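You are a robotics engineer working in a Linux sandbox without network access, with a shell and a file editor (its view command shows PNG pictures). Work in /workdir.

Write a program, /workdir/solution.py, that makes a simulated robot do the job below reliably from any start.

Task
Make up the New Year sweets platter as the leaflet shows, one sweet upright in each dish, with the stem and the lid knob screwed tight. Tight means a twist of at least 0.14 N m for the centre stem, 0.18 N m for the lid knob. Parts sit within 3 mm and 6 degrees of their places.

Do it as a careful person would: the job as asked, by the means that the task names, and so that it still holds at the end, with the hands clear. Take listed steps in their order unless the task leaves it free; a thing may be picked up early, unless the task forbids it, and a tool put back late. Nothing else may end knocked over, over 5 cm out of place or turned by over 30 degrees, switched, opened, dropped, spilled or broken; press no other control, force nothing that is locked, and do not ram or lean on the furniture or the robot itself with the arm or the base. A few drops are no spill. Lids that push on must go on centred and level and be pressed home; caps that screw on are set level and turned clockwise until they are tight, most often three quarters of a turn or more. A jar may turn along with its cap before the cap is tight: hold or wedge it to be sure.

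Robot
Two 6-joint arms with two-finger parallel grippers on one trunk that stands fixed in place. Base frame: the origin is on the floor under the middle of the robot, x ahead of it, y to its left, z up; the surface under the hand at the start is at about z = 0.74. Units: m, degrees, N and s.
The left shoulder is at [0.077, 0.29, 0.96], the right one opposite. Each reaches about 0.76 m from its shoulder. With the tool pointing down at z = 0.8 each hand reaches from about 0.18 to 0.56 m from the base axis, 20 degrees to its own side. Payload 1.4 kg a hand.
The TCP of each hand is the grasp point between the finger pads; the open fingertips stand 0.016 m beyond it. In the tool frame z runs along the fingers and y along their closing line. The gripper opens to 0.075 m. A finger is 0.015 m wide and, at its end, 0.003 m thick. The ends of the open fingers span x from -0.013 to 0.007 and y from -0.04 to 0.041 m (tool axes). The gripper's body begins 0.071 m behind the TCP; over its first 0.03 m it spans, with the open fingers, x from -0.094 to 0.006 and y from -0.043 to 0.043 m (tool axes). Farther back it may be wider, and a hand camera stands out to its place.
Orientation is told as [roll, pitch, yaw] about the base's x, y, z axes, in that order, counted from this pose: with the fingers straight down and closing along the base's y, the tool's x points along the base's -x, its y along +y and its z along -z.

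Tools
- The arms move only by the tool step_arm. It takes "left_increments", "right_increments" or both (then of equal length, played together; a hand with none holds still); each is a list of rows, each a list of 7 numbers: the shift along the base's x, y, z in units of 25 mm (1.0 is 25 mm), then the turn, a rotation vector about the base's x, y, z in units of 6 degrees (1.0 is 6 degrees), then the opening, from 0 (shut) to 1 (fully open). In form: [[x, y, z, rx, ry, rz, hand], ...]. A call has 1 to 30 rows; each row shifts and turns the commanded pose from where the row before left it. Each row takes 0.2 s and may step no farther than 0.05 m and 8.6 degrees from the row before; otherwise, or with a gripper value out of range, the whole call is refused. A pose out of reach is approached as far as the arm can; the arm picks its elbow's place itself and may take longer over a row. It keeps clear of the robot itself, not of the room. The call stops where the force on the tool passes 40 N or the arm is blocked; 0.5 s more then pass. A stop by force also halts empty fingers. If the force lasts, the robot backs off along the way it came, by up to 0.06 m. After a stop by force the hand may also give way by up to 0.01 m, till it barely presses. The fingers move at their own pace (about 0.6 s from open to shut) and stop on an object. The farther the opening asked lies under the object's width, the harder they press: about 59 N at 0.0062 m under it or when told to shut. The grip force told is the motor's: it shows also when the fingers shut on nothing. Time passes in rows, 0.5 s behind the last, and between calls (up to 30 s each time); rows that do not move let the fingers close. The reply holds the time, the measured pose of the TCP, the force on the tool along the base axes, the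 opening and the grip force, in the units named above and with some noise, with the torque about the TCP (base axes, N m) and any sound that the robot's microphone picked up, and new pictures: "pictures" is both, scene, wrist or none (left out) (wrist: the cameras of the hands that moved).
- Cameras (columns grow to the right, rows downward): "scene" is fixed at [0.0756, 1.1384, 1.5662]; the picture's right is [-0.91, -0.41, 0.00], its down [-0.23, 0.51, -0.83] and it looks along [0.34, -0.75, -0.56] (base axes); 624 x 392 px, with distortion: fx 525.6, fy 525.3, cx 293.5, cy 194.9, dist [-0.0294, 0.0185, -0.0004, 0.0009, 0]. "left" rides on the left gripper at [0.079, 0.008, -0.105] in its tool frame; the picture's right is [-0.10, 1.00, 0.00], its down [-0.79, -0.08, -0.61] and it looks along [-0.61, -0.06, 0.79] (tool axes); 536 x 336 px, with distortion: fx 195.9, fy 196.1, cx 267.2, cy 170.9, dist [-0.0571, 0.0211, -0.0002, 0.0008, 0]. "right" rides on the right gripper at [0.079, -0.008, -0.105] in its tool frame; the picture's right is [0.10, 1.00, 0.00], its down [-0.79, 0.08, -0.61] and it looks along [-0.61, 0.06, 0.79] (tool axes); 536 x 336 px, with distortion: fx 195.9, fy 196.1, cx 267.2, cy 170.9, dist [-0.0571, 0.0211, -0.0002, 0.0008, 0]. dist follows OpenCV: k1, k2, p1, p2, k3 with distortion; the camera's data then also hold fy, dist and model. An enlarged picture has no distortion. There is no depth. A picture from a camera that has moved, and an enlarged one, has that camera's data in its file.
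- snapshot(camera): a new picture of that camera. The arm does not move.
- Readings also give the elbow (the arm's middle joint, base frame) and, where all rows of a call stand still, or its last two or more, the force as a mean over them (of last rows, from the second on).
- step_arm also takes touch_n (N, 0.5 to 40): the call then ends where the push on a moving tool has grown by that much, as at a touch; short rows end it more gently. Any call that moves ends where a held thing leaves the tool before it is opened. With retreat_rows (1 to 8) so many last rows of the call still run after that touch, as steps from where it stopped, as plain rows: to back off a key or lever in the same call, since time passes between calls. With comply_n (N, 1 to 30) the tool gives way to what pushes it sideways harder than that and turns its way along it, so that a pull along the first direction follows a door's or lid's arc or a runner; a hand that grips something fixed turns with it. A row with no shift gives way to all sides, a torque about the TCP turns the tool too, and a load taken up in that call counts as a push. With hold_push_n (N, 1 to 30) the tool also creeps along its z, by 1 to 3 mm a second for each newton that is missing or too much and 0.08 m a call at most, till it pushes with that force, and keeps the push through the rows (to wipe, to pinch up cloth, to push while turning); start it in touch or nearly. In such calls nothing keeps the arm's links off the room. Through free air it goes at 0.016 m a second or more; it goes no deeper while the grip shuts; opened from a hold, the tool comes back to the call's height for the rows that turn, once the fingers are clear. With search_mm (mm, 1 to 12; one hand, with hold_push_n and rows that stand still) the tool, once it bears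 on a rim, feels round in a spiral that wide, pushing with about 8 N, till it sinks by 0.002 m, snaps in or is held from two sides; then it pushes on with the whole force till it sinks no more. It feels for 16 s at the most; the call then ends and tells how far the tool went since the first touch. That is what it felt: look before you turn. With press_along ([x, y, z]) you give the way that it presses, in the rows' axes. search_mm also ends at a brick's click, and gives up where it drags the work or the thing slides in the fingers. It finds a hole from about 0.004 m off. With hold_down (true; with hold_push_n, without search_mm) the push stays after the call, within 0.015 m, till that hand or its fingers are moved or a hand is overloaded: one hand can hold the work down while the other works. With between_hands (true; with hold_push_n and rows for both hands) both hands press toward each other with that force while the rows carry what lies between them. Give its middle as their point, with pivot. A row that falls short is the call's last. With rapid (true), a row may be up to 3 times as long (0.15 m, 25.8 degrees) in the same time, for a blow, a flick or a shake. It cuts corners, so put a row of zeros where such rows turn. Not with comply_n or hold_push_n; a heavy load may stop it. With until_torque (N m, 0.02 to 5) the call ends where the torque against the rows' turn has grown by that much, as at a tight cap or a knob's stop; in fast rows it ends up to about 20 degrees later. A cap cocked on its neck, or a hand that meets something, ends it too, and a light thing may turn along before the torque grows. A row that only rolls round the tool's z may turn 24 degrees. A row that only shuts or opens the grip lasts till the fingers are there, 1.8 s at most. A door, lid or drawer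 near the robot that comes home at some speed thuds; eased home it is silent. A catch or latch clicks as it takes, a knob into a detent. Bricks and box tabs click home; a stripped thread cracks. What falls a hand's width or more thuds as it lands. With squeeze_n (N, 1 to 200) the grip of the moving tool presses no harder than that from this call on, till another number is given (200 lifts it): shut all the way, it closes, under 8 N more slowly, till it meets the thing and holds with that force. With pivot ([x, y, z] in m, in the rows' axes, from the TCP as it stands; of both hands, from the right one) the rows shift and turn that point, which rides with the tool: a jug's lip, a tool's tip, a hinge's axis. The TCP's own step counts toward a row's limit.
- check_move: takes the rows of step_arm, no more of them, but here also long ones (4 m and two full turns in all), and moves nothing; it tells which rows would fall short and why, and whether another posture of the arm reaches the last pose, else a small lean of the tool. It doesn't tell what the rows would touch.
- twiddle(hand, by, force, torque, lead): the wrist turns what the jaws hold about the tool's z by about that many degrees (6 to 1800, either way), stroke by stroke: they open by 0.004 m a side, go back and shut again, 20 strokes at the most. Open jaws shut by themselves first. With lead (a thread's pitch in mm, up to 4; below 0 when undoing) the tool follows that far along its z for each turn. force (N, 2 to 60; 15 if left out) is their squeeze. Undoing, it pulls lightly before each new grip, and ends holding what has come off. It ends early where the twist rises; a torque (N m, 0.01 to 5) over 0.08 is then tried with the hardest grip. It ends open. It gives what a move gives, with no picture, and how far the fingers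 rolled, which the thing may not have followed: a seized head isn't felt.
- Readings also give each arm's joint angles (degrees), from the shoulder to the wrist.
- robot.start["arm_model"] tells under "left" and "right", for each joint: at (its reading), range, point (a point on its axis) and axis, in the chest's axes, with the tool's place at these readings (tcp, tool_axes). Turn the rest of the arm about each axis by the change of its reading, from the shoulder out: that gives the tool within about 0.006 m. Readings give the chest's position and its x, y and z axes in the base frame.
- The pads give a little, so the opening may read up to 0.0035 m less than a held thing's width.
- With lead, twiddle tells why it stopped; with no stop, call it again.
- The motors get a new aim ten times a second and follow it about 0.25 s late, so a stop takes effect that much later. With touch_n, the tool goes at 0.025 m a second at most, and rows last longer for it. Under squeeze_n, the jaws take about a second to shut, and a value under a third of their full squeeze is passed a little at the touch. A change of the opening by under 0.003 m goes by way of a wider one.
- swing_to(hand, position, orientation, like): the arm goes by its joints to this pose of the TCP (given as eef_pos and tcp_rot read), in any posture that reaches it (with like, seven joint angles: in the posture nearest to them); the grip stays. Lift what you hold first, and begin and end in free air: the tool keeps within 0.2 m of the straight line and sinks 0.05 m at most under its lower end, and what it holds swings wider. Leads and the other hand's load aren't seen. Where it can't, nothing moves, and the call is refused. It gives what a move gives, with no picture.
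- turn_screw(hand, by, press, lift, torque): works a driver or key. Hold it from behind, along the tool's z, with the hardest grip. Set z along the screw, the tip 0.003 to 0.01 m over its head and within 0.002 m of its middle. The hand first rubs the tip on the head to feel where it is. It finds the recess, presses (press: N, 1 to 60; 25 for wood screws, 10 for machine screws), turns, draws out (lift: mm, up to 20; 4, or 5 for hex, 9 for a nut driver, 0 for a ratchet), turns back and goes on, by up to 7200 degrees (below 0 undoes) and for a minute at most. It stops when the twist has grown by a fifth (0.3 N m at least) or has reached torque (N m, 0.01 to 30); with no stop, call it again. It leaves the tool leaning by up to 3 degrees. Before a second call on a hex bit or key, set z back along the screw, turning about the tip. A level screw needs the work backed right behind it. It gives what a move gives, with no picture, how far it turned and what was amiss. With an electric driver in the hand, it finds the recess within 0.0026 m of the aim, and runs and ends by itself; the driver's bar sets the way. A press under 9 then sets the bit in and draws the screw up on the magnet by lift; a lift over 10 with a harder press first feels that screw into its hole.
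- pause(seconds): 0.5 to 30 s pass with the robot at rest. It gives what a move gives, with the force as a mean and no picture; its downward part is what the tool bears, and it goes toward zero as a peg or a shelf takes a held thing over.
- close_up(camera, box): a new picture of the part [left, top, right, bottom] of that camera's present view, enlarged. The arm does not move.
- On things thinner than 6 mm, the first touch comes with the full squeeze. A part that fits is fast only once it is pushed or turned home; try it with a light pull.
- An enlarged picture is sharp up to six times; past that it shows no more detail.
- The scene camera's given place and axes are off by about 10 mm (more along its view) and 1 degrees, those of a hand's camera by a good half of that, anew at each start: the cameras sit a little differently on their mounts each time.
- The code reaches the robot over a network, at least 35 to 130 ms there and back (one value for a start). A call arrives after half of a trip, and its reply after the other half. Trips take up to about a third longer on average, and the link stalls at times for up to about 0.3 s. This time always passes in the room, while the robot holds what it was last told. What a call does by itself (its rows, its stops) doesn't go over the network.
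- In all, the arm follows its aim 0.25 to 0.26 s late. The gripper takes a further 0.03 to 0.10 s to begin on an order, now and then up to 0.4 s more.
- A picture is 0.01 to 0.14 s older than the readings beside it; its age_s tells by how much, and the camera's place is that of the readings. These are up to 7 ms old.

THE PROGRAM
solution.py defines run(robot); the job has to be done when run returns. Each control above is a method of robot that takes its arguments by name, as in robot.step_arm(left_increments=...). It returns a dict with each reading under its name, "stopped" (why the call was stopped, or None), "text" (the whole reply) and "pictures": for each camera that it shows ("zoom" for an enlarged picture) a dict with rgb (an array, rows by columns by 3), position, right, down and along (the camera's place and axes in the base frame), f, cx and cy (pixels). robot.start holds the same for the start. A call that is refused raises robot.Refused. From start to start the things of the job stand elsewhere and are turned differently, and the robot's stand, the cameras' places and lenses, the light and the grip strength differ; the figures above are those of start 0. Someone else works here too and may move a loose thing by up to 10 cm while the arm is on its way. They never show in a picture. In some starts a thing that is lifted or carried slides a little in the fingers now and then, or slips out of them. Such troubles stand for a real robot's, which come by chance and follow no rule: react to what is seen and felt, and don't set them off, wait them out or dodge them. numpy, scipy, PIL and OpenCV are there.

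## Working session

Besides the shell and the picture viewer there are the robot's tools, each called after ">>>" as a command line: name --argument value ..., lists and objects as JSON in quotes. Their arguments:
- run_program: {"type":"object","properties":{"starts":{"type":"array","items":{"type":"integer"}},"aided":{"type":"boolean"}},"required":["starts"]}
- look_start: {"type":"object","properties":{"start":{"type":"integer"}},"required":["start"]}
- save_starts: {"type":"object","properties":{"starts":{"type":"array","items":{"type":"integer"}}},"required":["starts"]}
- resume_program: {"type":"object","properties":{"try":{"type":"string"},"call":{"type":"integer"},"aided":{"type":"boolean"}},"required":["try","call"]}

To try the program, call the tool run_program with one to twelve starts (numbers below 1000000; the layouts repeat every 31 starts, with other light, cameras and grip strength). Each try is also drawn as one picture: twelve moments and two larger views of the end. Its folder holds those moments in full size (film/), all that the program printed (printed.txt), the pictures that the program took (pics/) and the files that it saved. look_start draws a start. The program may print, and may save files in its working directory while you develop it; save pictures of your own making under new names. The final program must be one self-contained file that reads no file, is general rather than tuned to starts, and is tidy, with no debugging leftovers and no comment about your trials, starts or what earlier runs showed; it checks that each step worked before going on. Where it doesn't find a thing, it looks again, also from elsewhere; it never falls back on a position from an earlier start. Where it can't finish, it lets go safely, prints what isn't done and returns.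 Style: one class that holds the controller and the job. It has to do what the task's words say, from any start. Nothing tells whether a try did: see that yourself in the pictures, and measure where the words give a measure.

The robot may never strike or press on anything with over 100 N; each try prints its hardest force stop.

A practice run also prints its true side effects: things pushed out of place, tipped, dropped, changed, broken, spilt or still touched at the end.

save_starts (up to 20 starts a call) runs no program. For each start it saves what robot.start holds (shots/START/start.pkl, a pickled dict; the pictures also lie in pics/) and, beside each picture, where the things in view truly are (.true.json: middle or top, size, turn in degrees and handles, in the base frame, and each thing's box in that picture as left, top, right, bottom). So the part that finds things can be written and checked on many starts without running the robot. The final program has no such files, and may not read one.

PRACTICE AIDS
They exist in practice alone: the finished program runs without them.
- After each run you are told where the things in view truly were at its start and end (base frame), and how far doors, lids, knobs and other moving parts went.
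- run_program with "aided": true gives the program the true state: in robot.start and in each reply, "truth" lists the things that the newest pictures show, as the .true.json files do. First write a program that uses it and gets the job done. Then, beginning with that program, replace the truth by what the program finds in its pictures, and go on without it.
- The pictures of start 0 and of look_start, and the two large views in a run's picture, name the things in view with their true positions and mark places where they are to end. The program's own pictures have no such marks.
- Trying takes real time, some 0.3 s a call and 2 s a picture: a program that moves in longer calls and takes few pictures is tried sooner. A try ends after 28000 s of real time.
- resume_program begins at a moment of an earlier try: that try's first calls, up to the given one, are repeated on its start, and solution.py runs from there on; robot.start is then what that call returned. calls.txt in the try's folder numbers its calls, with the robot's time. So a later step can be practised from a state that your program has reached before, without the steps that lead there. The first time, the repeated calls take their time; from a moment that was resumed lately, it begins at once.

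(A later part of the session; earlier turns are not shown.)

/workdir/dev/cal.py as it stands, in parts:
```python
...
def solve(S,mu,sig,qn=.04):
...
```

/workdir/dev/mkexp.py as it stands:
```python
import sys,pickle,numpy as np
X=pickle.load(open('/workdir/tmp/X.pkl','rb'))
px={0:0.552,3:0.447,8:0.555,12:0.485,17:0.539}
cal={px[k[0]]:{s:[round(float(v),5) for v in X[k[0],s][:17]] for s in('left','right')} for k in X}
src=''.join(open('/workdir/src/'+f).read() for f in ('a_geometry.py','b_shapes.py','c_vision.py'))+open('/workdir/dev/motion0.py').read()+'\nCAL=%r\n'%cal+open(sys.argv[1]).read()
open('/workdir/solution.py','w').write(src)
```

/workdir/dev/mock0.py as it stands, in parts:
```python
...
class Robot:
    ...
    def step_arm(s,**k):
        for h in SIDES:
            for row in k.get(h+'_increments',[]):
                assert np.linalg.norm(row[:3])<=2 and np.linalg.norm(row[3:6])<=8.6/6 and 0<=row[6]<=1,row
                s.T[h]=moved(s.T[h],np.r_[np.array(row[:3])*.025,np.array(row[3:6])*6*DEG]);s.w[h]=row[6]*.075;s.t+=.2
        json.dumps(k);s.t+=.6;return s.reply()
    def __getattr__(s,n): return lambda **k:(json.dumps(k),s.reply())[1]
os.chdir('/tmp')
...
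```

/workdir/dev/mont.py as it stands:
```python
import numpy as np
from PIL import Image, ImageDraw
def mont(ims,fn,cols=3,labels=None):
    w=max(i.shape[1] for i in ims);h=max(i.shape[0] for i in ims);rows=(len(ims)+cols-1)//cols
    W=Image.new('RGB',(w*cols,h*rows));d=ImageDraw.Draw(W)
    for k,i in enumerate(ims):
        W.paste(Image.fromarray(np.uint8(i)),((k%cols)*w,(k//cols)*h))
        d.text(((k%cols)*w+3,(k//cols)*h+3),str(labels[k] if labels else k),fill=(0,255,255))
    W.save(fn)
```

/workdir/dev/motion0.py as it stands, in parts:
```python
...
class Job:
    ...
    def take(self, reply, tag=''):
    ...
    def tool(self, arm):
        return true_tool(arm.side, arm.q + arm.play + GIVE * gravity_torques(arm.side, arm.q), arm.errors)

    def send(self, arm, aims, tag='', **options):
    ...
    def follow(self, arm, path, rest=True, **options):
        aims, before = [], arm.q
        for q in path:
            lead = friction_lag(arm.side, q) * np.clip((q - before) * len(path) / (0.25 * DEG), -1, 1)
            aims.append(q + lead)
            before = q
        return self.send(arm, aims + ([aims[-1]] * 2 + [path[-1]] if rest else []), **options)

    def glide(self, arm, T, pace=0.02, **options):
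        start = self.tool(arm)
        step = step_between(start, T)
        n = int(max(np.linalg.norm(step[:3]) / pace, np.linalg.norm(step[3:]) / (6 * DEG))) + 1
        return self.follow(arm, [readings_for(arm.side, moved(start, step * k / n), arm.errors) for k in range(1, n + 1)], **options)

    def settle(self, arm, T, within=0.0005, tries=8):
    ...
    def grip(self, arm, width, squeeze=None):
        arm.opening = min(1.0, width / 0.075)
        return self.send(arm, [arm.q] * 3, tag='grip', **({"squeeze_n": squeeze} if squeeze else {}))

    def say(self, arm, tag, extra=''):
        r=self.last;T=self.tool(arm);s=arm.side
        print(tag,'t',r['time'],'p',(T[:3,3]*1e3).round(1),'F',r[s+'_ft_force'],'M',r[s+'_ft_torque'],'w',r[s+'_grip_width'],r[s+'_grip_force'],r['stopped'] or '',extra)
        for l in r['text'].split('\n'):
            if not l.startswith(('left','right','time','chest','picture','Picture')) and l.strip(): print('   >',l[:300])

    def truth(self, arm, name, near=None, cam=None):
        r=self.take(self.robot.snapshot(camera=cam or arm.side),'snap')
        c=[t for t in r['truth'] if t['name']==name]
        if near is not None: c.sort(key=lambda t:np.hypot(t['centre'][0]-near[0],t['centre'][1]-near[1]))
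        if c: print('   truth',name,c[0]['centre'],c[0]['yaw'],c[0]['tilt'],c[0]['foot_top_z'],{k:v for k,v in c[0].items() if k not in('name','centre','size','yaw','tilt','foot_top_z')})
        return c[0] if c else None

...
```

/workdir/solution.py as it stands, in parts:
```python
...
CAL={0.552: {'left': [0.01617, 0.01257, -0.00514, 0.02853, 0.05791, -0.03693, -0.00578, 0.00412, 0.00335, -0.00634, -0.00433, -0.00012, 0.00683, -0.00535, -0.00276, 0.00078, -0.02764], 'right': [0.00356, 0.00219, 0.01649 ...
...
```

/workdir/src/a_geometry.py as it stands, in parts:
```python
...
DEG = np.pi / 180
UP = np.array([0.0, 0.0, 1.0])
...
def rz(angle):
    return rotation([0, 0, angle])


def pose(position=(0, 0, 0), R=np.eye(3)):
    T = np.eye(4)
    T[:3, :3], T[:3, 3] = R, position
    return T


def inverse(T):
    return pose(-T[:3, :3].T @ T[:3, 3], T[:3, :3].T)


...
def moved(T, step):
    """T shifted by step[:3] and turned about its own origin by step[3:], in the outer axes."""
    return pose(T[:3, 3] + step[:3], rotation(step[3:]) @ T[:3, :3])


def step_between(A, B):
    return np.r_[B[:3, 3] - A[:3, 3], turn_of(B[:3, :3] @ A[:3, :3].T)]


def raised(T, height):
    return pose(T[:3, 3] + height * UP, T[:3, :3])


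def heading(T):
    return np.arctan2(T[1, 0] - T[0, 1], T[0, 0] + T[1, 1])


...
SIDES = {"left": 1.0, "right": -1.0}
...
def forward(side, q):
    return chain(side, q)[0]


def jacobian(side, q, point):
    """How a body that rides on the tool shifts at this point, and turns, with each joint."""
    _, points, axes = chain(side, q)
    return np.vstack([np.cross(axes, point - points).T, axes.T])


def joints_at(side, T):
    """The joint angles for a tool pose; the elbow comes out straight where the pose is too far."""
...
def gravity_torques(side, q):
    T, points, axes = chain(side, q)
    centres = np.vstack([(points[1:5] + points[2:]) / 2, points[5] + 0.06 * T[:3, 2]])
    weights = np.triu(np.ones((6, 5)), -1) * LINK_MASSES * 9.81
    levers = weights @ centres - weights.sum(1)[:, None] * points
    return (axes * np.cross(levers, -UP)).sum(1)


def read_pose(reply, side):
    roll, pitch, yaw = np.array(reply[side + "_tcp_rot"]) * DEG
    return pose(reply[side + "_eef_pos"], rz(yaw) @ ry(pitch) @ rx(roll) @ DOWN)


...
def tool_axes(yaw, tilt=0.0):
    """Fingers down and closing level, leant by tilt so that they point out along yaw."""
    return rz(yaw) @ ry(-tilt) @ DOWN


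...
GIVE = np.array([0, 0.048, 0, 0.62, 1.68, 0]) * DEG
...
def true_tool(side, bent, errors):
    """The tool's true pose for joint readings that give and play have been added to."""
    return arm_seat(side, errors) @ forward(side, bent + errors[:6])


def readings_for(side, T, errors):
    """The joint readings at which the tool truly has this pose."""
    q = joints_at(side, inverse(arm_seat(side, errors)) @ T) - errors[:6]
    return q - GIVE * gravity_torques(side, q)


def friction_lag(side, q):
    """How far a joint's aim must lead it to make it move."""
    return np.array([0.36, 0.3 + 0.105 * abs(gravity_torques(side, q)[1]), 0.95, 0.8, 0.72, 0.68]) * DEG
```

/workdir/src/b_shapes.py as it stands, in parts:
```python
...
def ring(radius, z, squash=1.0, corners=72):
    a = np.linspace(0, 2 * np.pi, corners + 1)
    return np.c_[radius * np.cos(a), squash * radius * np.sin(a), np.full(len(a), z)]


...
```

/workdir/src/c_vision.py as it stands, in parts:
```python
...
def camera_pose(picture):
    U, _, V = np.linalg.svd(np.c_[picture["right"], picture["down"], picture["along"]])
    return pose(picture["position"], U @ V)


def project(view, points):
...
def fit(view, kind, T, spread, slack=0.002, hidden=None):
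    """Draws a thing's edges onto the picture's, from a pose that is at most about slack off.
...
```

```bash
cd /workdir && cat >> dev/motion0.py <<'E'

def darkfree(rgb):
    g=cv2.GaussianBlur(rgb,(0,0),1).astype(int);m=((g.max(2)<70)&(g.max(2)-g.min(2)<20)).astype(np.uint8)
    m=cv2.morphologyEx(m,cv2.MORPH_OPEN,np.ones((5,5)));n,lab=cv2.connectedComponents(m);keep=[k for k in np.unique(lab[-3]) if k]
    m=np.isin(lab,keep).astype(np.uint8)
    m=1-cv2.dilate(m,np.ones((5,5)));m[:2]=0;m[-2:]=0;m[:,:2]=0;m[:,-2:]=0;return m.astype(np.float32)
def look(j,arm,points=None):
    box=[0,0,536,336]
    if points is not None:
        c=j.robot.start['pictures'][arm.side]
        v=SimpleNamespace(T=j.tool(arm)@moved(arm.mount,arm.errors[6:12]),focal=np.array([c['f'],c['fy']]),centre=np.array([c['cx'],c['cy']]),dist=np.array(c['dist']))
        p=project(v,points);box=[int(x) for x in np.r_[np.maximum(p.min(0)-8,0),np.minimum(p.max(0)+8,[536,336])]]
    r=j.take(j.robot.close_up(camera=arm.side,box=box),'zoom');c=r['pictures']['zoom']
    q=joints_at(arm.side,camera_pose(c)@inverse(arm.mount));tool=true_tool(arm.side,q+arm.play+GIVE*gravity_torques(arm.side,q),arm.errors)
    v=SimpleNamespace(image=cv2.GaussianBlur(np.float32(c['rgb']),(0,0),0.6),free=darkfree(c['rgb']),T=tool@moved(arm.mount,arm.errors[6:12]),tool=tool,
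        focal=np.array([c['f'],c.get('fy',c['f'])]),centre=np.array([c['cx'],c['cy']]),dist=np.array(c.get('dist',np.zeros(5)),float))
    j.log[-1]['view']=dict(T=v.T,tool=tool)
    return v,r
def trim(j,arm,held,goal,within=0.0004,tries=8):
    hist=[];gain=np.ones(2)
    for _ in range(tries):
        P=(j.tool(arm)@held)[:3,3];J=jacobian(arm.side,arm.q+arm.errors[:6],P-arm.errors[12:15])
        drift=J[:2,1]/-J[2,1]*(P[2]-goal[2]);miss=goal[:2]-drift-P[:2]
        hist.append(np.r_[miss*1e3,(P[2]-goal[2])*1e3].round(1).tolist())
        if np.linalg.norm(miss)<within: break
        change=np.zeros(6);change[3:5]=np.linalg.solve(J[:2,3:5],miss)
        big=np.abs(change)*np.linalg.norm(J[:2],axis=0)>within*0.5
        kick=np.sign(change)*1.35*friction_lag(arm.side,arm.q)*big+2.5*change*big
        q0=arm.q;j.send(arm,[arm.q+kick,arm.q+change*big],tag='trim');j.log[-1].update(change=change,kick=kick,dq=arm.q-q0)
    return hist
def sink(j,arm,held,depth):
    P=(j.tool(arm)@held)[:3,3];J=jacobian(arm.side,arm.q+arm.errors[:6],P-arm.errors[12:15]);e=np.eye(6)[1]
    d=depth/-J[2,1];lag=friction_lag(arm.side,arm.q)[1]
    j.send(arm,[arm.q+e*(lag+d*k/5) for k in range(1,6)]+[arm.q+e*(lag+d)],tag='sink')
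    return (j.tool(arm)@held)[:3,3]
KP=np.array([80,80,80,10,10,10.])
def pushed(arm,q,force):
    return jacobian(arm.side,q,forward(arm.side,q)[:3,3])[2]*-force/KP
E
cat > dev/exp7.py <<'E'
def at(x,y,h,yaw,tilt=0): return pose([x,y,0.74+h],tool_axes(yaw*DEG,tilt*DEG))
def main(j,robot):
    tr={}
    for t in robot.start['truth']: tr.setdefault(t['name'],[]).append(t)
    px,py,_=tr['round platter'][0]['centre'];st=px;pyaw=tr['round platter'][0]['yaw']+90
    for s in SIDES: j.arms[s].errors=np.array(CAL[px][s])
    L,R=j.arms['left'],j.arms['right']
    def pick(a,T,w,sq=25,up=0.06):
        a.opening=w/0.075
        j.glide(a,raised(T,0.07),0.035);j.glide(a,raised(T,0.03));h=j.settle(a,raised(T,0.03),0.001,3);j.glide(a,T,0.008);j.say(a,'down',(len(h),(step_between(T,j.tool(a))[:3]*1e3).round(1)))
        j.grip(a,0,sq);j.grip(a,0);j.say(a,'shut');g=j.tool(a)
        if up: j.glide(a,raised(T,up),0.012)
        return g
    def insert(a,kind,held,foot,under,offsets,search_at=None):
        T=pose(foot,(j.tool(a)@held)[:3,:3]);T[:3,:3]=rz(heading(T))
        T=pose(foot,rz(yaw0-np.arctan2(-j.tool(a)[1,0],-j.tool(a)[0,0]))@T[:3,:3])
        j.glide(a,raised(T,0.03)@inverse(held));j.glide(a,raised(T,0.015)@inverse(held),0.008)
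        v,r=look(j,a,np.vstack([ring(0.125,0.016)+[px,py,0.74],[foot+0.08*UP]]))
        f=fit(v,'platter',pose([px,py,0.74],rz(pyaw*DEG)),[.004]*3+[.01,.01,.1],0.004)
        print('  platter',f.T[:3,3].round(4),round(f.match,2))
        v,r=look(j,a,np.vstack([ring(0.03,-0.035),ring(0.03,0.07)])+(j.tool(a)@held)[:3,3])
        h=fit(v,kind,v.tool@held,[.002,.002,.0007,.02,.02,.001],0.003)
        print('  held',(step_between(v.tool@held,h.T)*1e3).round(1),round(h.match,2),h.T[:3,3].round(4),[(t['centre'],t['foot_top_z'],t['tilt']) for t in r.get('truth',[]) if t['name'].endswith(kind)])
        held=inverse(v.tool)@h.T;goal=np.r_[f.T[:2,3],foot[2]]
        if under=='stem':
            s=fit(v,'lid',pose([*goal[:2],0.7557]),[.002,.002,.0005,.005,.005,.001],0.003);print('  boss',s.T[:3,3].round(4),round(s.match,2))
        for off in offsets:
            T[:3,3]=goal+np.r_[off,0]
            j.glide(a,raised(T,0.012)@inverse(held),0.008) if off is not offsets[0] else None
            j.glide(a,raised(T,0.004)@inverse(held),0.004)
            if search_at is not None and off is search_at:
                r=j.take(robot.step_arm(right_increments=[[0,0,0,0,0,0,0]]*5,hold_push_n=5,search_mm=6,press_along=[0,0,-1]),'search');a.aim=read_pose(r,a.side);j.say(a,'search');P=(j.tool(a)@held)[:3,3]
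            else:
                print('  trim',trim(j,a,held,T[:3,3]))
                P=sink(j,a,held,(j.tool(a)@held)[2,3]-goal[2]+0.008)
            j.say(a,'sunk',(off,((P-goal)*1e3).round(1)))
            if P[2]<goal[2]-0.0035: break
        T[:3,3]=goal-[0,0,0.012 if kind!='lid' else 0.034];j.glide(a,T@inverse(held),0.003);j.say(a,'deep',(((j.tool(a)@held)[:3,3]-goal)*1e3).round(1))
        return goal
    def strokes(a,name,centre,h,tilt,n,sq,press=3):
        def q_at(y,dz=0): return readings_for(a.side,pose([*centre[:2],0.74+h+dz],tool_axes(yaw0+y*DEG,tilt*DEG)),a.errors)
        a.opening=0.042/0.075
        j.glide(a,pose([*centre[:2],0.74+h+0.01],tool_axes(yaw0,tilt*DEG)),0.01);j.follow(a,[q_at(y) for y in np.linspace(0,45,8)[1:]])
        tight=0
        for k in range(n):
            j.grip(a,0,sq);j.say(a,'shut')
            path=[q_at(y) for y in np.linspace(45,-45,16)[1:]];before=[a.q]+path
            aims=[q+friction_lag(a.side,q)*np.clip((q-b)/(0.1*DEG),-1,1)*[1,0,0,1,1,1]+pushed(a,q,press) for q,b in zip(path,before)]
            r=j.send(a,aims,tag='stroke',until_torque=0.15);j.say(a,'stroke %d'%k,((joints_at(a.side,a.aim)-a.q)/DEG).round(1).tolist()+[round(a.q[5]/DEG,1)])
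            j.truth(a,name);t=[t for t in j.log[-1]['r']['truth'] if t['name']=='round platter'];print('   platter',[(x['centre'],x['yaw']) for x in t])
            if r['stopped']:
                tight+=1
                if tight==1: break
            j.grip(a,0.042)
            j.follow(a,[q_at(y) for y in np.linspace(-45,45,13)[1:]])
        j.grip(a,0,200)
        q0=a.q;e=np.eye(6)[5]*np.sign(q_at(-10)[5]-q_at(0)[5])
        for k in range(0,9):
            j.send(a,[q0+pushed(a,q0,press+5)+e*k*0.6*DEG]*2,tag='tighten');j.say(a,'tighten',((joints_at(a.side,a.aim)-a.q)/DEG).round(2).tolist()+[round((a.q-q0)[5]/DEG,2)])
            if abs(j.last[a.side+'_ft_torque'][2])>0.42: break
        j.truth(a,name);j.send(a,[a.q]);j.grip(a,0.05);j.glide(a,raised(j.tool(a),0.08),0.012)
    j.glide(L,at(0.25,0.35,0.22,20),0.035)
    if px==0.447:
        sx,sy=0.679,-0.304;g=pick(R,at(sx,sy,0.028,0,36),0.06);lid=(0.465,-0.365);knob=(0.304,-0.416)
    else:
        g=pose([px,py,0.74],rz(242*DEG))@pose([0.115,0,0.023],tool_axes(90*DEG,0));pick(R,g,0.024,30,0)
        g[:2,3]+=[-0.015,-0.06];j.glide(R,g,0.008);j.grip(R,0.024);j.glide(R,raised(g,0.1),0.012);t=j.truth(R,'round platter');px,py=t['centre'][:2];pyaw=t['yaw']+90
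        sx,sy=0.45,-0.213;lid=(0.544,-0.369);knob=(0.352,-0.391);g=pick(R,at(sx,sy,0.031,10,15),0.05)
    yaw0=np.arctan2(py+0.3,px-0.06)
    held=inverse(g)@pose([sx,sy,0.74]);held[1,3]=0
    offs=[np.array(o)*1e-3 for o in ([[0,2.5],[2.0,0],[0,0],[1,1],[-1,-1]] if st==0.447 else [[0,3.],[0,0],[1,1],[-1,-1]])]
    goal=insert(R,'stem',held,np.array([px,py,0.764]),None,offs,None if st==0.447 else offs[0])
    j.grip(R,0.045);j.truth(R,'centre stem')
    strokes(R,'centre stem',goal,0.042,15,18,12)
    g=pick(R,at(*lid,0.041+0.016,0,20),0.05,40,0.085);held=inverse(g)@pose([*lid,0.74]);held[1,3]=0
    goal=insert(R,'lid',held,np.array([px,py,0.74+0.0795-0.038]),None,[np.zeros(2)])
    j.grip(R,0.05);j.glide(R,raised(j.tool(R),0.06),0.012);j.truth(R,'platter lid')
    j.glide(R,at(*knob,0.10,-10,15),0.035);knob=j.truth(R,'lid knob')['centre'][:2]
    j.glide(R,at(*knob,0.05,-10,15),0.035);knob=j.truth(R,'lid knob')['centre'][:2]
    g=pick(R,at(*knob,0.004+0.015,-10,20),0.045,25,0.11);held=inverse(g)@pose([*knob,0.74]);held[1,3]=0
    goal=insert(R,'knob',held,np.array([px,py,0.74+0.0795]),'stem',[np.array(o)*1e-3 for o in ([0,0],[1,1],[-1,-1])])
    j.grip(R,0.045);j.truth(R,'lid knob')
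    strokes(R,'lid knob',goal,0.067+0.021,20,18,12)
E
python3 dev/mkexp.py dev/exp7.py && cat >> dev/mock0.py <<'E'
E
sed -i 's/    def __getattr__(s,n)/    def close_up(s,camera,box):\n        assert box[2]>box[0] and box[3]>box[1],box\n        c=dict(s.start["pictures"][camera]);C=s.T[camera]@inverse(read_pose(s.start,camera))@camera_pose(c);c.update(position=C[:3,3],right=C[:3,0],down=C[:3,1],along=C[:3,2]);return dict(pictures=dict(zoom=c),truth=s.start["truth"])\n    def __getattr__(s,n)/' dev/mock0.py && python3 dev/mock0.py 3 12
```

```text
3 ok 483
12 ok 503
```

>>> run_program --starts '[3,12]' --aided true

```text
start 3: the program ran to its end; ended at 542 s after 288 calls; force stops 0; side effects: none; picture: runs/013_start3/film.png
truly, at the start (base frame, m): round platter middle [0.447, -0.031, 0.752], turned -91.0 degrees; cream petal dish middle [0.302, 0.204, 0.752], turned 179.0 degrees; jelly cup middle [0.261, 0.049, 0.756], turned -29.0 degrees; green petal dish middle [0.285, 0.341, 0.752], turned 166.0 degrees; chocolate ingot middle [0.248, -0.042, 0.755], turned -91.0 degrees; cream petal dish middle [0.447, 0.21, 0.752], turned 90.0 degrees; jelly cup middle [0.261, -0.178, 0.756], turned -152.0 degrees; green petal dish middle [0.418, 0.355, 0.752], turned 90.0 degrees; chocolate ingot middle [0.333, -0.544, 0.755], turned -76.0 degrees; cream petal dish middle [0.555, 0.175, 0.752], turned 90.0 degrees; jelly cup middle [0.28, -0.272, 0.756], turned -127.0 degrees; green petal dish middle [0.575, 0.365, 0.752], turned 139.0 degrees; chocolate ingot middle [0.294, -0.358, 0.755], turned 21.0 degrees; platter lid middle [0.465, -0.365, 0.766], turned -90.0 degrees; centre stem middle [0.679, -0.304, 0.774], turned 123.0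 degrees; lid knob middle [0.304, -0.416, 0.753], turned 174.0 degrees
truly, at the end (base frame, m): round platter middle [0.429, -0.041, 0.752], turned -94.0 degrees; cream petal dish middle [0.302, 0.204, 0.752], turned 179.0 degrees; jelly cup middle [0.261, 0.049, 0.756], turned -29.0 degrees; green petal dish middle [0.285, 0.341, 0.752], turned 166.0 degrees; chocolate ingot middle [0.248, -0.042, 0.755], turned -91.0 degrees; cream petal dish middle [0.447, 0.21, 0.752], turned 90.0 degrees; jelly cup middle [0.261, -0.178, 0.756], turned -152.0 degrees; green petal dish middle [0.418, 0.355, 0.752], turned 90.0 degrees; chocolate ingot middle [0.333, -0.544, 0.755], turned -76.0 degrees; cream petal dish middle [0.555, 0.175, 0.752], turned 90.0 degrees; jelly cup middle [0.28, -0.272, 0.756], turned -127.0 degrees; green petal dish middle [0.575, 0.365, 0.752], turned 139.0 degrees; chocolate ingot middle [0.294, -0.358, 0.755], turned 21.0 degrees; platter lid middle [0.448, -0.432, 0.766], turned -91.0 degrees; centre stem middle [0.429, -0.041, 0.786], turned 154.0 degrees; lid knob middle [0.304, -0.416, 0.753], turned 174.0 degrees

start 12: the program ran to its end; ended at 552 s after 291 calls; force stops 0; side effects: none; picture: runs/013_start12/film.png
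truly, at the start (base frame, m): round platter middle [0.485, 0.024, 0.752], turned -88.0 degrees; cream petal dish middle [0.304, 0.271, 0.752], turned -80.0 degrees; jelly cup middle [0.307, 0.114, 0.756], turned -2.0 degrees; green petal dish middle [0.358, 0.44, 0.752], turned -178.0 degrees; chocolate ingot middle [0.313, -0.137, 0.755], turned -73.0 degrees; cream petal dish middle [0.457, 0.231, 0.752], turned -69.0 degrees; jelly cup middle [0.32, 0.017, 0.756], turned 3.0 degrees; green petal dish middle [0.509, 0.395, 0.752], turned -103.0 degrees; chocolate ingot middle [0.515, -0.175, 0.755], turned -122.0 degrees; cream petal dish middle [0.605, 0.225, 0.752], turned 90.0 degrees; jelly cup middle [0.294, -0.251, 0.756], turned 59.0 degrees; green petal dish middle [0.7, 0.416, 0.752], turned 86.0 degrees; chocolate ingot middle [0.276, -0.327, 0.755], turned 118.0 degrees; platter lid middle [0.544, -0.369, 0.766], turned -2.0 degrees; centre stem middle [0.45, -0.213, 0.774], turned -143.0 degrees; lid knob middle [0.352, -0.391, 0.753], turned 128.0 degrees
truly, at the end (base frame, m): round platter middle [0.458, 0.143, 0.752], turned -84.0 degrees; cream petal dish middle [0.304, 0.271, 0.752], turned -80.0 degrees; jelly cup middle [0.307, 0.114, 0.756], turned -2.0 degrees; green petal dish middle [0.358, 0.44, 0.752], turned -178.0 degrees; chocolate ingot middle [0.313, -0.137, 0.755], turned -73.0 degrees; cream petal dish middle [0.447, 0.292, 0.752], turned -61.0 degrees; jelly cup middle [0.32, 0.017, 0.756], turned 3.0 degrees; green petal dish middle [0.509, 0.395, 0.752], turned -103.0 degrees; cream petal dish middle [0.605, 0.225, 0.752], turned 90.0 degrees; jelly cup middle [0.294, -0.251, 0.756], turned 59.0 degrees; green petal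 dish middle [0.7, 0.416, 0.752], turned 86.0 degrees; chocolate ingot middle [0.276, -0.327, 0.755], turned 118.0 degrees; platter lid middle [0.538, 0.051, 0.792], turned 44.0 degrees; centre stem middle [0.458, 0.143, 0.786], turned -104.0 degrees; lid knob middle [0.472, -0.109, 0.753], turned -63.0 degrees; leaflet middle [0.744, 0.01, 0.873], turned -90.0 degrees
```

```bash
cd /workdir && python3 - <<'E'
import re
for st in (3,):
    L=open(f'runs/013_start{st}/out.txt').read().split('\n')
    for l in L[:118]:
        if l.startswith('shut') : continue
        print(re.sub(r' +',' ',l)[:190].replace('truth centre stem','T').replace(' {}',''))
E
```

```text
down t 14.9 p [ 675.5 -305.1 765.8] F [-5.1, -0.3, 0.2] M [-0.01, 0.03, 0.04] w 0.06 0.1 (3, array([-3.5, -1.1, -2.2]))
 platter [ 0.4473 -0.0313 0.7408] 0.9
 held [-2.4 -1.7 -0.6 23.5 -4.1 -0. ] 0.71 [ 0.439 -0.0366 0.7741] [([0.441, -0.035, 0.805], [0.771, 0.84], 1)]
 trim [[1.7, 3.3, 1.7], [1.0, 1.0, 2.6], [1.0, 1.0, 2.6], [0.7, 0.8, 2.8], [0.8, 0.8, 2.8], [0.8, 0.8, 2.8], [0.5, 0.5, 2.9], [0.5, 0.5, 2.9]]
sunk t 39.5 p [446.9 -28.9 791.4] F [-3.2, -3.5, 6.7] M [-0.07, 0.08, -0.01] w 0.0225 21.4 (array([0. , 0.0025]), array([-0.2, 2.2, 0.9]))
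 trim [[3.8, 0.7, 0.4], [2.6, 0.4, 0.8], [2.5, 0.6, 0.8], [2.4, 0.6, 0.5], [2.4, 0.6, 0.4], [2.4, 0.6, 0.4], [2.4, 0.6, 0.4], [2.4, 0.6, 0.4]]
sunk t 53.4 p [445.5 -32. 784.4] F [-0.7, -1.2, 2.3] M [0.22, 0.25, 0.08] w 0.0227 22.5 (array([0.002, 0. ]), array([-1.8, -1.4, -6.1]))
deep t 55.3 p [445.7 -31.9 783.8] F [-3.4, -2.9, 6.8] M [0.12, 0.06, 0.02] w 0.0227 22.2 [-1.5 -1.2 -6.7]
 T [0.448, -0.031, 0.79] 147.0 0 [0.756, 0.824]
stroke 0 t 68.7 p [445.6 -30.2 779.4] F [-4.6, -4.1, 0.6] M [0.08, -0.05, 0.06] w 0.0228 9.2 [-0.2, 1.2, -0.5, 2.5, 0.6, 2.1, np.float64(41.0)]
 T [0.447, -0.031, 0.79] 58.0 0 [0.756, 0.824]
 platter [([0.447, -0.031, 0.752], -91.0)]
stroke 1 t 79.9 p [444.3 -30.2 777.7] F [-3.6, -3.6, 0.2] M [-0.03, 0.05, 0.07] w 0.023 8.5 [-0.1, 1.2, -0.9, 2.8, 1.1, 2.3, np.float64(40.8)]
 T [0.446, -0.031, 0.79] -32.0 0 [0.756, 0.824]
 platter [([0.446, -0.031, 0.752], -91.0)]
stroke 2 t 91.3 p [444.3 -30.4 778.6] F [-4.7, -3.7, 0.6] M [-0.07, 0.03, 0.09] w 0.0229 10.3 [-0.1, 1.3, -0.9, 2.7, 1.2, 2.5, np.float64(40.6)]
 T [0.446, -0.031, 0.789] -122.0 0 [0.755, 0.823]
 platter [([0.446, -0.031, 0.752], -91.0)]
stroke 3 t 102.7 p [444.1 -30.6 778. ] F [-4.9, -2.5, 0.1] M [-0.11, 0.03, 0.06] w 0.023 10.9 [-0.2, 1.3, -1.0, 2.8, 1.2, 2.4, np.float64(40.7)]
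 T [0.446, -0.031, 0.789] 148.0 0 [0.755, 0.823]
 platter [([0.446, -0.031, 0.752], -91.0)]
stroke 4 t 113.6 p [443.9 -30.2 778.1] F [-4.1, -3.6, 0.0] M [-0.1, -0.03, 0.05] w 0.0226 15.9 [-0.2, 1.2, -0.8, 2.6, 1.3, 2.3, np.float64(40.8)]
 T [0.446, -0.031, 0.789] 58.0 0 [0.755, 0.823]
 platter [([0.446, -0.031, 0.752], -91.0)]
stroke 5 t 125.2 p [444.5 -30.4 779. ] F [-4.6, -2.8, 0.7] M [-0.05, 0.1, 0.07] w 0.023 11.7 [-0.1, 1.3, -0.8, 2.6, 1.2, 2.5, np.float64(40.6)]
 T [0.446, -0.031, 0.789] -31.0 0 [0.755, 0.823]
 platter [([0.446, -0.031, 0.752], -91.0)]
stroke 6 t 136.6 p [444.1 -30.4 778. ] F [-3.9, -3.2, 1.6] M [-0.13, 0.05, 0.05] w 0.0228 14.5 [-0.0, 1.3, -1.0, 3.0, 1.3, 2.6, np.float64(40.5)]
 T [0.446, -0.031, 0.788] -121.0 0 [0.754, 0.822]
 platter [([0.446, -0.031, 0.752], -91.0)]
stroke 7 t 147.4 p [443.8 -30.2 777.9] F [-5.7, -3.2, 0.8] M [0.02, -0.02, 0.08] w 0.023 11.5 [-0.1, 1.1, -0.7, 2.5, 1.4, 2.5, np.float64(40.6)]
 T [0.446, -0.031, 0.788] 148.0 0 [0.754, 0.822]
 platter [([0.446, -0.031, 0.752], -91.0)]
stroke 8 t 158.4 p [443.6 -30.4 776.9] F [-4.1, -1.8, 2.8] M [0.0, 0.05, 0.1] w 0.0227 11.8 [-0.1, 0.9, -0.6, 2.4, 1.3, 1.7, np.float64(41.4)]
 T [0.446, -0.031, 0.788] 58.0 0 [0.754, 0.822]
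 platter [([0.446, -0.031, 0.752], -91.0)]
stroke 9 t 169.3 p [442.9 -30.3 775.7] F [-4.9, -3.4, 1.1] M [-0.04, 0.07, 0.07] w 0.023 11.0 [-0.1, 0.8, -0.6, 2.4, 1.6, 2.4, np.float64(40.7)]
 T [0.446, -0.031, 0.788] -32.0 0 [0.754, 0.822]
 platter [([0.446, -0.031, 0.752], -91.0)]
stroke 10 t 180.6 p [444.8 -30.5 775.8] F [-3.7, -2.9, 1.3] M [-0.04, 0.04, 0.07] w 0.0229 9.4 [-0.0, 1.0, -1.0, 3.2, 1.3, 2.6, np.float64(40.5)]
 T [0.446, -0.031, 0.787] -121.0 0 [0.753, 0.821]
 platter [([0.446, -0.031, 0.752], -91.0)]
stroke 11 t 191.5 p [443.7 -30.5 776.2] F [-4.7, -2.7, 0.7] M [-0.09, 0.04, 0.11] w 0.0229 10.6 [-0.1, 1.0, -0.8, 2.7, 1.4, 2.2, np.float64(40.9)]
 T [0.446, -0.031, 0.787] 148.0 0 [0.753, 0.821]
 platter [([0.446, -0.031, 0.752], -91.0)]
stroke 12 t 202.8 p [444.6 -30.4 775.9] F [-2.1, -1.6, 1.6] M [-0.02, 0.07, 0.09] w 0.0231 9.4 [-0.0, 1.0, -0.9, 3.1, 1.4, 2.7, np.float64(40.4)]
 T [0.446, -0.031, 0.787] 59.0 0 [0.753, 0.821]
 platter [([0.446, -0.031, 0.752], -91.0)]
stroke 13 t 214.5 p [445.2 -30.6 775.6] F [-3.9, -3.0, 0.7] M [-0.08, 0.06, 0.09] w 0.0226 16.1 [-0.0, 0.9, -0.8, 3.1, 1.2, 2.7, np.float64(40.4)]
 T [0.446, -0.031, 0.787] -31.0 0 [0.753, 0.821]
 platter [([0.446, -0.031, 0.752], -91.0)]
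stroke 14 t 225.4 p [443.8 -30.7 775.4] F [-3.7, -3.2, 2.1] M [-0.1, 0.03, 0.07] w 0.023 12.8 [-0.1, 0.9, -0.8, 2.9, 1.6, 2.6, np.float64(40.5)]
 T [0.446, -0.031, 0.786] -121.0 0 [0.752, 0.82]
 platter [([0.446, -0.031, 0.752], -91.0)]
stroke 15 t 236.5 p [444.5 -30.4 775. ] F [-0.1, 0.8, 0.5] M [-0.08, 0.05, -0.1] w 0.0231 11.2 stopped in row 14 (right hand): the torque grew by the amount asked; the commanded pose is now 
 > stopped in row 14 (right hand): the torque grew by the amount asked; the commanded pose is now the measured one
 T [0.446, -0.031, 0.786] 159.0 0 [0.752, 0.82]
 platter [([0.446, -0.031, 0.752], -91.0)]
tighten t 239.1 p [444.2 -30.7 774.6] F [-0.7, -0.1, 6.5] M [-0.06, 0.07, -0.1] w 0.0222 55.1 [0.1, 2.5, 1.31, 0.9, -0.06, 0.04, np.float64(-0.03)]
tighten t 240.1 p [444.2 -30.7 774.6] F [0.2, 0.9, 7.5] M [-0.05, 0.05, -0.03] w 0.0222 54.8 [-0.02, 2.48, 1.32, 0.92, -0.12, 0.63, np.float64(-0.02)]
tighten t 241.2 p [444.2 -30.7 774.6] F [0.2, -0.5, 6.9] M [0.0, 0.06, 0.05] w 0.0222 55.0 [-0.02, 2.47, 1.33, 0.92, -0.12, 1.23, np.float64(-0.02)]
tighten t 242.3 p [444.2 -30.7 774.6] F [0.3, 0.1, 7.4] M [-0.09, 0.0, 0.11] w 0.0222 54.6 [0.03, 2.48, 1.32, 0.93, -0.04, 1.76, np.float64(0.06)]
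tighten t 243.3 p [444.2 -30.7 774.6] F [0.0, -0.4, 7.0] M [-0.08, -0.02, 0.14] w 0.0222 54.3 [0.01, 2.48, 1.32, 0.92, -0.04, 2.31, np.float64(0.1)]
tighten t 244.4 p [444.2 -30.7 774.6] F [-1.3, -0.2, 7.0] M [-0.09, -0.02, 0.17] w 0.0222 54.7 [-0.0, 2.48, 1.32, 0.93, -0.04, 2.9, np.float64(0.11)]
tighten t 245.5 p [444.2 -30.6 774.6] F [-0.4, -0.3, 7.5] M [-0.08, 0.02, 0.26] w 0.0222 54.8 [-0.05, 2.48, 1.32, 0.92, -0.12, 3.39, np.float64(0.23)]
tighten t 246.6 p [444.1 -30.3 774.6] F [-0.7, -1.7, 7.0] M [-0.1, 0.01, 0.25] w 0.0222 54.6 [0.01, 2.48, 1.3, 0.91, -0.12, 3.51, np.float64(0.7)]
tighten t 247.7 p [444.2 -29.9 774.6] F [-2.5, -1.6, 7.3] M [-0.08, 0.05, 0.28] w 0.0222 54.9 [-0.01, 2.41, 1.4, 0.79, -0.24, 3.51, np.float64(1.3)]
 T [0.446, -0.031, 0.786] 158.0 0 [0.752, 0.82]
down t 261.0 p [ 462.7 -365.1 796.1] F [0.7, 0.5, 0.0] M [0.02, 0.06, -0.04] w 0.0505 0.1 (2, array([-2.3, -0.1, -0.9]))
 platter [ 0.4465 -0.0309 0.7411] 0.95
 held [ 0.2 -0.4 0.1 10.8 -16.7 0. ] 0.12 [ 0.4452 -0.0352 0.7939] [([0.448, -0.432, 0.766], [0.74, 0.791], 0)]
 trim [[1.8, 4.5, 2.2], [-0.7, -0.1, 2.8], [-0.5, -0.5, 2.6], [-0.3, -0.4, 2.6], [0.4, -0.2, 2.5], [0.2, 0.0, 2.5]]
sunk t 283.0 p [445.1 -30.9 837.4] F [-3.3, -3.8, 4.4] M [0.02, 0.04, -0.07] w 0.0 44.5 (array([0., 0.]), array([-0.1, -0.3, -0.1]))
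deep t 286.6 p [444.9 -31.1 834.8] F [-2.2, -2.0, 14.8] M [-0.03, 0.04, 0.06] w 0.0 44.4 [ 0.3 -0.1 -2.7]
 truth platter lid [0.448, -0.432, 0.766] -91.0 0 [0.74, 0.791]
 truth lid knob [0.304, -0.416, 0.753] 174.0 0 [0.74, 0.765]
 truth lid knob [0.304, -0.416, 0.753] 174.0 0 [0.74, 0.765]
down t 301.8 p [ 300.9 -414. 782.5] F [-0.1, -0.1, 3.3] M [-0.02, 0.09, -0.05] w 0.0453 0.1 (2, array([-3.1, 2. , 23.5]))
 platter [ 0.4464 -0.0305 0.7409] 1.0
 held [-4. -3. -0.4 7. -3. -0. ] 0.25 [ 0.4349 -0.0313 0.8514] [([0.304, -0.416, 0.753], [0.74, 0.765], 0)]
 boss [ 0.4463 -0.0306 0.7557] 0.1
 trim [[12.2, 1.2, 21.8], [5.1, -0.9, 42.5], [0.7, -4.2, 68.1], [0.3, -3.7, 92.8], [-1.3, -4.4, 117.0], [-3.3, -6.9, 141.2], [0.8, -4.3, 139.0], [2.2, -1.5, 139.1]]
sunk t 328.2 p [424.9 -40.7 872. ] F [-4.2, -3.8, -0.4] M [-0.05, -0.03, 0.0] w 0.0 30.0 (array([0., 0.]), array([-24.2, -12.9, -18. ]))
deep t 330.3 p [425. -36.9 867.9] F [3.3, 1.7, 0.4] M [-0.05, 0.02, 0.0] w 0.0 29.9 [ -8. 6. -19.7]
 truth lid knob [0.304, -0.416, 0.753] 174.0 0 [0.74, 0.765]
stroke 0 t 342.9 p [438.9 -32.3 814. ] F [-4.7, -5.5, 0.8] M [0.08, -0.08, 0.06] w 0.0048 14.6 [0.0, 0.6, -1.8, 3.4, 1.2, 1.8, np.float64(42.0)]
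 truth lid knob [0.304, -0.416, 0.753] 174.0 0 [0.74, 0.765]
 platter [([0.436, -0.033, 0.752], -92.0)]
stroke 1 t 353.6 p [444.9 -32.5 814.3] F [-2.1, -4.0, -1.0] M [0.06, -0.02, 0.06] w 0.0 0.0 [0.4, 0.2, -1.1, 3.9, 1.2, 2.9, np.float64(40.9)]
 truth lid knob [0.304, -0.416, 0.753] 174.0 0 [0.74, 0.765]
 platter [([0.435, -0.033, 0.752], -92.0)]
stroke 2 t 364.8 p [433. -33.8 810. ] F [-3.7, -5.9, -0.9] M [0.13, -0.03, 0.04] w 0.005 14.2 [-0.0, -0.0, -1.6, 2.2, 2.1, 2.6, np.float64(41.2)]
 truth lid knob [0.304, -0.416, 0.753] 174.0 0 [0.74, 0.765]
 platter [([0.43, -0.034, 0.752], -94.0)]
stroke 3 t 374.9 p [441.3 -32.1 812.4] F [-2.0, -4.5, 0.2] M [0.04, 0.04, 0.06] w 0.0 14.8 [0.2, 0.1, -1.5, 3.8, 1.4, 2.8, np.float64(41.0)]
```

```bash
cd /workdir && python3 - <<'E'
import re
L=open(f'runs/013_start12/out.txt').read().split('\n')
skip=0
for i,l in enumerate(L):
    m=re.match(r'stroke (\d+)',l)
    if m and 1<int(m.group(1))<14 : skip=3
    if skip: skip-=1;continue
    if l.startswith('shut') : continue
    if i>150: break
    print(re.sub(r' +',' ',l)[:200].replace('truth centre stem','T').replace(' {}','').replace('np.float64',''))
E
```

```text
down t 11.8 p [427.2 -78.7 772.2] F [-3.8, -2.0, 3.7] M [-0.02, -0.06, -0.06] w 0.0236 0.1 (3, array([-3.8, -1.2, 9.2]))
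 truth round platter [0.485, 0.024, 0.752] -88.0 0 [0.74, 0.764]
down t 30.3 p [ 448.9 -211.9 771.1] F [-1.1, 0.6, -0.7] M [-0.01, -0.01, -0.03] w 0.0501 0.0 (3, array([-1.1, 1.1, 0.1]))
 platter [0.4882 0.0245 0.742 ] 0.93
 held [ 1.4 1.6 0.5 6. 15.8 0. ] 0.83 [0.485 0.0236 0.7776] [([0.482, 0.023, 0.809], [0.775, 0.844], 1)]
search t 48.7 p [486.2 23.8 788.1] F [-1.2, -1.1, 2.8] M [0.1, -0.02, 0.04] w 0.0228 23.1 stopped in row 5 (right hand): it sank and bears again, or is held from two sides; the commanded pose is now t
 > the right tool went since the first touch: [0.001, 0.0019, -0.008]
 > stopped in row 5 (right hand): it sank and bears again, or is held from two sides; the commanded pose is now the measured one
sunk t 48.7 p [486.2 23.8 788.1] F [-1.2, -1.1, 2.8] M [0.1, -0.02, 0.04] w 0.0228 23.1 stopped in row 5 (right hand): it sank and bears again, or is held from two sides; the commanded pose is now the
 > the right tool went since the first touch: [0.001, 0.0019, -0.008]
 > stopped in row 5 (right hand): it sank and bears again, or is held from two sides; the commanded pose is now the measured one
deep t 50.4 p [485.3 23.3 786.3] F [-1.9, -3.0, 1.7] M [-0.01, 0.09, 0.05] w 0.0228 22.9 [-0.3 1. -8.3]
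 T [0.485, 0.024, 0.79] -119.0 0 [0.756, 0.824]
stroke 0 t 62.1 p [481.9 24.9 771.7] F [-7.6, -6.0, -0.4] M [0.18, -0.09, 0.09] w 0.0231 9.3 [-0.1, 0.8, -0.9, 2.3, 1.5, 1.0, (44.3)]
 T [0.484, 0.023, 0.79] 151.0 0 [0.756, 0.824]
 platter [([0.484, 0.023, 0.752], -88.0)]
stroke 1 t 73.3 p [484.6 24.8 777.2] F [-6.6, -5.5, 0.6] M [0.02, 0.12, 0.07] w 0.0228 9.0 [-0.1, 1.6, -1.4, 2.9, 1.2, 2.3, (43.0)]
 T [0.484, 0.023, 0.79] 61.0 0 [0.756, 0.824]
 platter [([0.484, 0.023, 0.752], -88.0)]
stroke 14 t 219.3 p [481.4 24.7 778.5] F [-6.5, -4.5, 0.6] M [-0.09, 0.06, 0.11] w 0.023 9.1 [0.0, 2.4, -2.5, 3.1, 2.1, 1.9, (43.4)]
 T [0.483, 0.023, 0.786] -29.0 0 [0.752, 0.82]
 platter [([0.483, 0.023, 0.752], -89.0)]
stroke 15 t 231.3 p [482.4 24.8 782. ] F [-0.8, 0.4, 1.4] M [-0.09, 0.04, -0.14] w 0.0229 9.7 stopped in row 14 (right hand): the torque grew by the amount asked; the commanded pose is now the measure
 > stopped in row 14 (right hand): the torque grew by the amount asked; the commanded pose is now the measured one
 T [0.483, 0.023, 0.786] -108.0 0 [0.752, 0.82]
 platter [([0.483, 0.023, 0.752], -89.0)]
tighten t 233.9 p [482.4 24.7 781.2] F [-1.5, -0.4, 6.4] M [-0.11, 0.08, -0.16] w 0.0226 47.5 [-0.04, 2.69, 1.53, 1.37, 0.27, -0.12, (0.0)]
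tighten t 235.0 p [482.6 24.9 781.1] F [4.0, 3.9, 9.3] M [-0.16, 0.17, -0.16] w 0.0226 47.6 [-0.04, 2.63, 1.68, 1.35, 0.27, 0.49, (-0.01)]
tighten t 236.0 p [482.6 24.9 781.1] F [4.8, 3.8, 9.5] M [-0.18, 0.14, -0.06] w 0.0226 47.8 [-0.09, 2.66, 1.62, 1.38, 0.26, 1.07, (0.01)]
tighten t 237.1 p [482.6 24.9 781.1] F [3.2, 2.2, 8.5] M [-0.2, 0.08, -0.06] w 0.0226 47.4 [-0.04, 2.66, 1.61, 1.37, 0.26, 1.59, (0.09)]
tighten t 238.1 p [482.2 24.6 780.6] F [-1.0, -0.1, 6.5] M [-0.16, 0.01, 0.0] w 0.0226 47.9 [-0.01, 2.72, 1.5, 1.38, 0.28, 2.16, (0.13)]
tighten t 239.2 p [482. 24.4 780.1] F [-4.4, -3.0, 6.8] M [-0.13, 0.04, 0.08] w 0.0226 47.9 [-0.05, 2.75, 1.4, 1.45, 0.28, 2.68, (0.2)]
tighten t 240.2 p [482. 24.5 780.1] F [-2.3, -1.9, 6.5] M [-0.15, 0.01, 0.22] w 0.0226 47.8 [-0.07, 2.75, 1.42, 1.39, 0.27, 3.17, (0.31)]
tighten t 241.3 p [482.5 25.2 780.7] F [4.0, 2.4, 7.9] M [-0.23, 0.07, 0.22] w 0.0226 47.7 [-0.01, 2.66, 1.6, 1.35, 0.25, 3.41, (0.67)]
tighten t 242.4 p [482.3 25.5 780.5] F [1.2, -0.1, 7.6] M [-0.28, 0.06, 0.29] w 0.0226 47.4 [-0.02, 2.71, 1.48, 1.35, 0.13, 3.47, (1.21)]
 T [0.483, 0.023, 0.786] -109.0 0 [0.752, 0.82]
down t 258.0 p [ 540.3 -368.9 795.9] F [0.0, 0.3, 2.3] M [0.02, -0.04, 0.04] w 0.0502 0.1 (3, array([-3.7, 0.1, -1.1]))
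 platter [0.4908 0.029 0.7419] 0.11
 held [ 1.2 2.6 0.6 32.5 1.2 0. ] 0.5 [ 0.4932 -0.0045 0.7978] [([0.496, -0.008, 0.822], [0.787, 0.858], 4)]
 trim [[-2.6, 34.1, 13.1], [2.2, 1.5, 11.8], [1.4, 3.0, 11.2], [1.8, 2.5, 11.1], [1.1, 2.4, 11.0], [0.5, 2.4, 11.0], [0.0, 2.4, 10.8], [0.0, 2.3, 10.8]]
sunk t 285.0 p [488.3 18.1 827. ] F [-5.9, -5.3, 1.4] M [0.2, 0.12, -0.06] w 0.0297 41.1 (array([0., 0.]), array([-2.9, -5.4, -9.6]))
deep t 288.1 p [486.4 17.2 825.2] F [1.6, -2.6, 11.0] M [0.29, 0.52, 0.62] w 0.0301 43.4 [ -1.6 -8.9 -11.6]
 truth platter lid [0.496, 0.024, 0.791] 45.0 13 [0.731, 0.852]
 truth lid knob [0.352, -0.391, 0.753] 128.0 0 [0.74, 0.765]
 truth lid knob [0.352, -0.391, 0.753] 128.0 0 [0.74, 0.765]
down t 304.0 p [ 349.8 -387.9 757.3] F [-0.1, 1.2, -0.1] M [0.0, -0.01, -0.02] w 0.0452 0.2 (2, array([-2.2, 3.1, -1.7]))
 platter [0.483 0.0226 0.7395] 0.14
 held [ 1.9 1.3 -1.2 -2.8 9.6 0. ] 0.49 [0.4862 0.0235 0.8319] [([0.484, 0.023, 0.843], [0.83, 0.856], 1)]
 boss [0.4803 0.0239 0.7557] 0.18
 trim [[1.1, 3.0, -0.0], [-0.1, -0.3, 0.5]]
sunk t 322.4 p [479.3 20.2 836.7] F [-6.3, -4.8, 2.4] M [0.04, -0.01, -0.02] w 0.0271 23.9 (array([0., 0.]), array([ 0.4, 0.5, -0.9]))
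 trim [[0.9, 1.3, 3.3], [0.3, 1.1, 3.4], [0.4, 0.6, 3.6], [0.1, 0.9, 3.6], [0.2, 0.4, 3.6], [0.1, 0.4, 3.6], [0.2, 0.1, 3.7]]
sunk t 334.1 p [480.6 20.6 836.4] F [-4.3, -4.0, 3.4] M [-0.02, -0.05, -0.06] w 0.0271 23.1 (array([0.001, 0.001]), array([ 1.5, 1. , -1.2]))
 trim [[0.2, 1.4, 0.3], [-0.3, 0.1, -0.0]]
sunk t 340.2 p [478.9 18.4 836.4] F [-5.5, -4.0, 3.7] M [-0.01, -0.03, -0.04] w 0.0271 23.4 (array([-0.001, -0.001]), array([-0.1, -1.4, -1.2]))
deep t 342.3 p [480.2 19.6 836.8] F [0.9, -0.1, 5.5] M [-0.02, 0.06, -0.01] w 0.0271 23.5 [ 1.4 -0.1 -0.8]
 truth lid knob [0.457, -0.068, 0.801] -19.0 77 [0.779, 0.822]
stroke 0 t 353.5 p [484.1 19.4 831.2] F [-3.8, -3.7, 3.5] M [0.07, -0.07, 0.06] w 0.0001 31.3 [0.5, 2.0, -0.3, 2.3, 1.1, 3.8, (42.1)]
 truth lid knob [0.462, -0.068, 0.8] -21.0 77 [0.779, 0.821]
 platter [([0.458, 0.141, 0.752], -84.0)]
stroke 1 t 364.5 p [476.2 16. 822.7] F [-7.2, -6.3, -0.2] M [0.04, 0.04, 0.0] w 0.0 4.6 [0.5, 1.2, -0.8, 1.1, 1.4, 2.5, (43.4)]
 truth lid knob [0.467, -0.072, 0.799] -20.0 78 [0.778, 0.82]
 platter [([0.458, 0.141, 0.752], -84.0)]
```

```bash
cd /workdir
cat > tmp/w3.py <<'E'
import sys;sys.path.insert(0,'dev')
from lib import *
L=pickle.load(open('runs/013_start12/log.pkl','rb'))
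s='right'
for e in L[1:10]:
    r=e['r']
    if 'left_eef_pos' not in r: continue
    a=e['arms'][s];q=a['q'];qa=joints_at(s,a['aim']);T=true_tool(s,q+a['play']+GIVE*gravity_torques(s,q),a['errors'])
    print(e['tag'][:5].ljust(5),r['time'],(q/DEG).round(1),((qa-q)/DEG).round(2),(T[:3,3]*1e3).round(1),r[s+'_ft_force'],r['stopped'],[l for l in r['text'].split('\n') if 'short' in l or 'reach' in l])
E
python3 tmp/w3.py; ls runs/013_start12/film | head -20
```

```text
      2.4 [29.4 12.9 95.6 71.2 89.4 29. ] [ 0.04  0.01  0.04 -0.    0.05  0.04] [ 307.2 -142.9  955.5] [0.4, -0.2, 0.4] None []
      4.9 [26.9 44.2 77.  56.  89.  54.3] [-0.01 -0.25  0.05  0.1   0.03  0.41] [430.1 -76.9 831.9] [-0.3, -0.1, 0.3] None []
      6.6 [26.9 47.8 81.  49.2 89.  54.7] [-0.04 -0.45 -0.24 -0.16  0.02  0.05] [427.6 -78.2 789.8] [-0.8, -0.1, 0.1] None []
kick  7.7 [26.9 47.8 80.9 48.6 89.1 54.8] [-0.08 -0.21 -0.1   0.22 -0.04 -0.06] [429.8 -77.  789.5] [-0.4, -0.4, -0.3] None []
kick  8.7 [26.9 47.8 80.9 48.8 89.2 54.8] [-0.07 -0.19 -0.18 -0.05 -0.03 -0.  ] [429.4 -77.2 789.5] [0.7, 1.1, 0.3] None []
kick  9.8 [26.8 47.8 80.9 49.  89.2 54.8] [-0.02 -0.17 -0.15 -0.09  0.03 -0.02] [429.  -77.9 789.6] [1.2, 0.7, -0.5] None []
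      11.8 [26.8 49.4 82.5 46.  89.  54.8] [ 0.06  1.09  0.01 -1.85  0.05 -0.04] [427.2 -78.7 772.2] [-3.8, -2.0, 3.7] None []
grip  13.1 [26.8 49.3 82.4 45.6 88.7 54.8] [ 0.03  0.09  0.09  0.39  0.29 -0.03] [428.4 -77.3 772.2] [0.4, 1.3, 0.3] None []
grip  14.3 [26.9 49.3 82.4 45.6 88.7 54.8] [-0.04 -0.    0.01  0.   -0.01 -0.02] [428.5 -77.3 772.3] [0.1, 1.0, -0.4] None []
00_0s.png
01_24s.png
02_56s.png
03_85s.png
04_107s.png
05_141s.png
06_185s.png
07_231s.png
08_289s.png
09_377s.png
10_469s.png
11_552s.png
```

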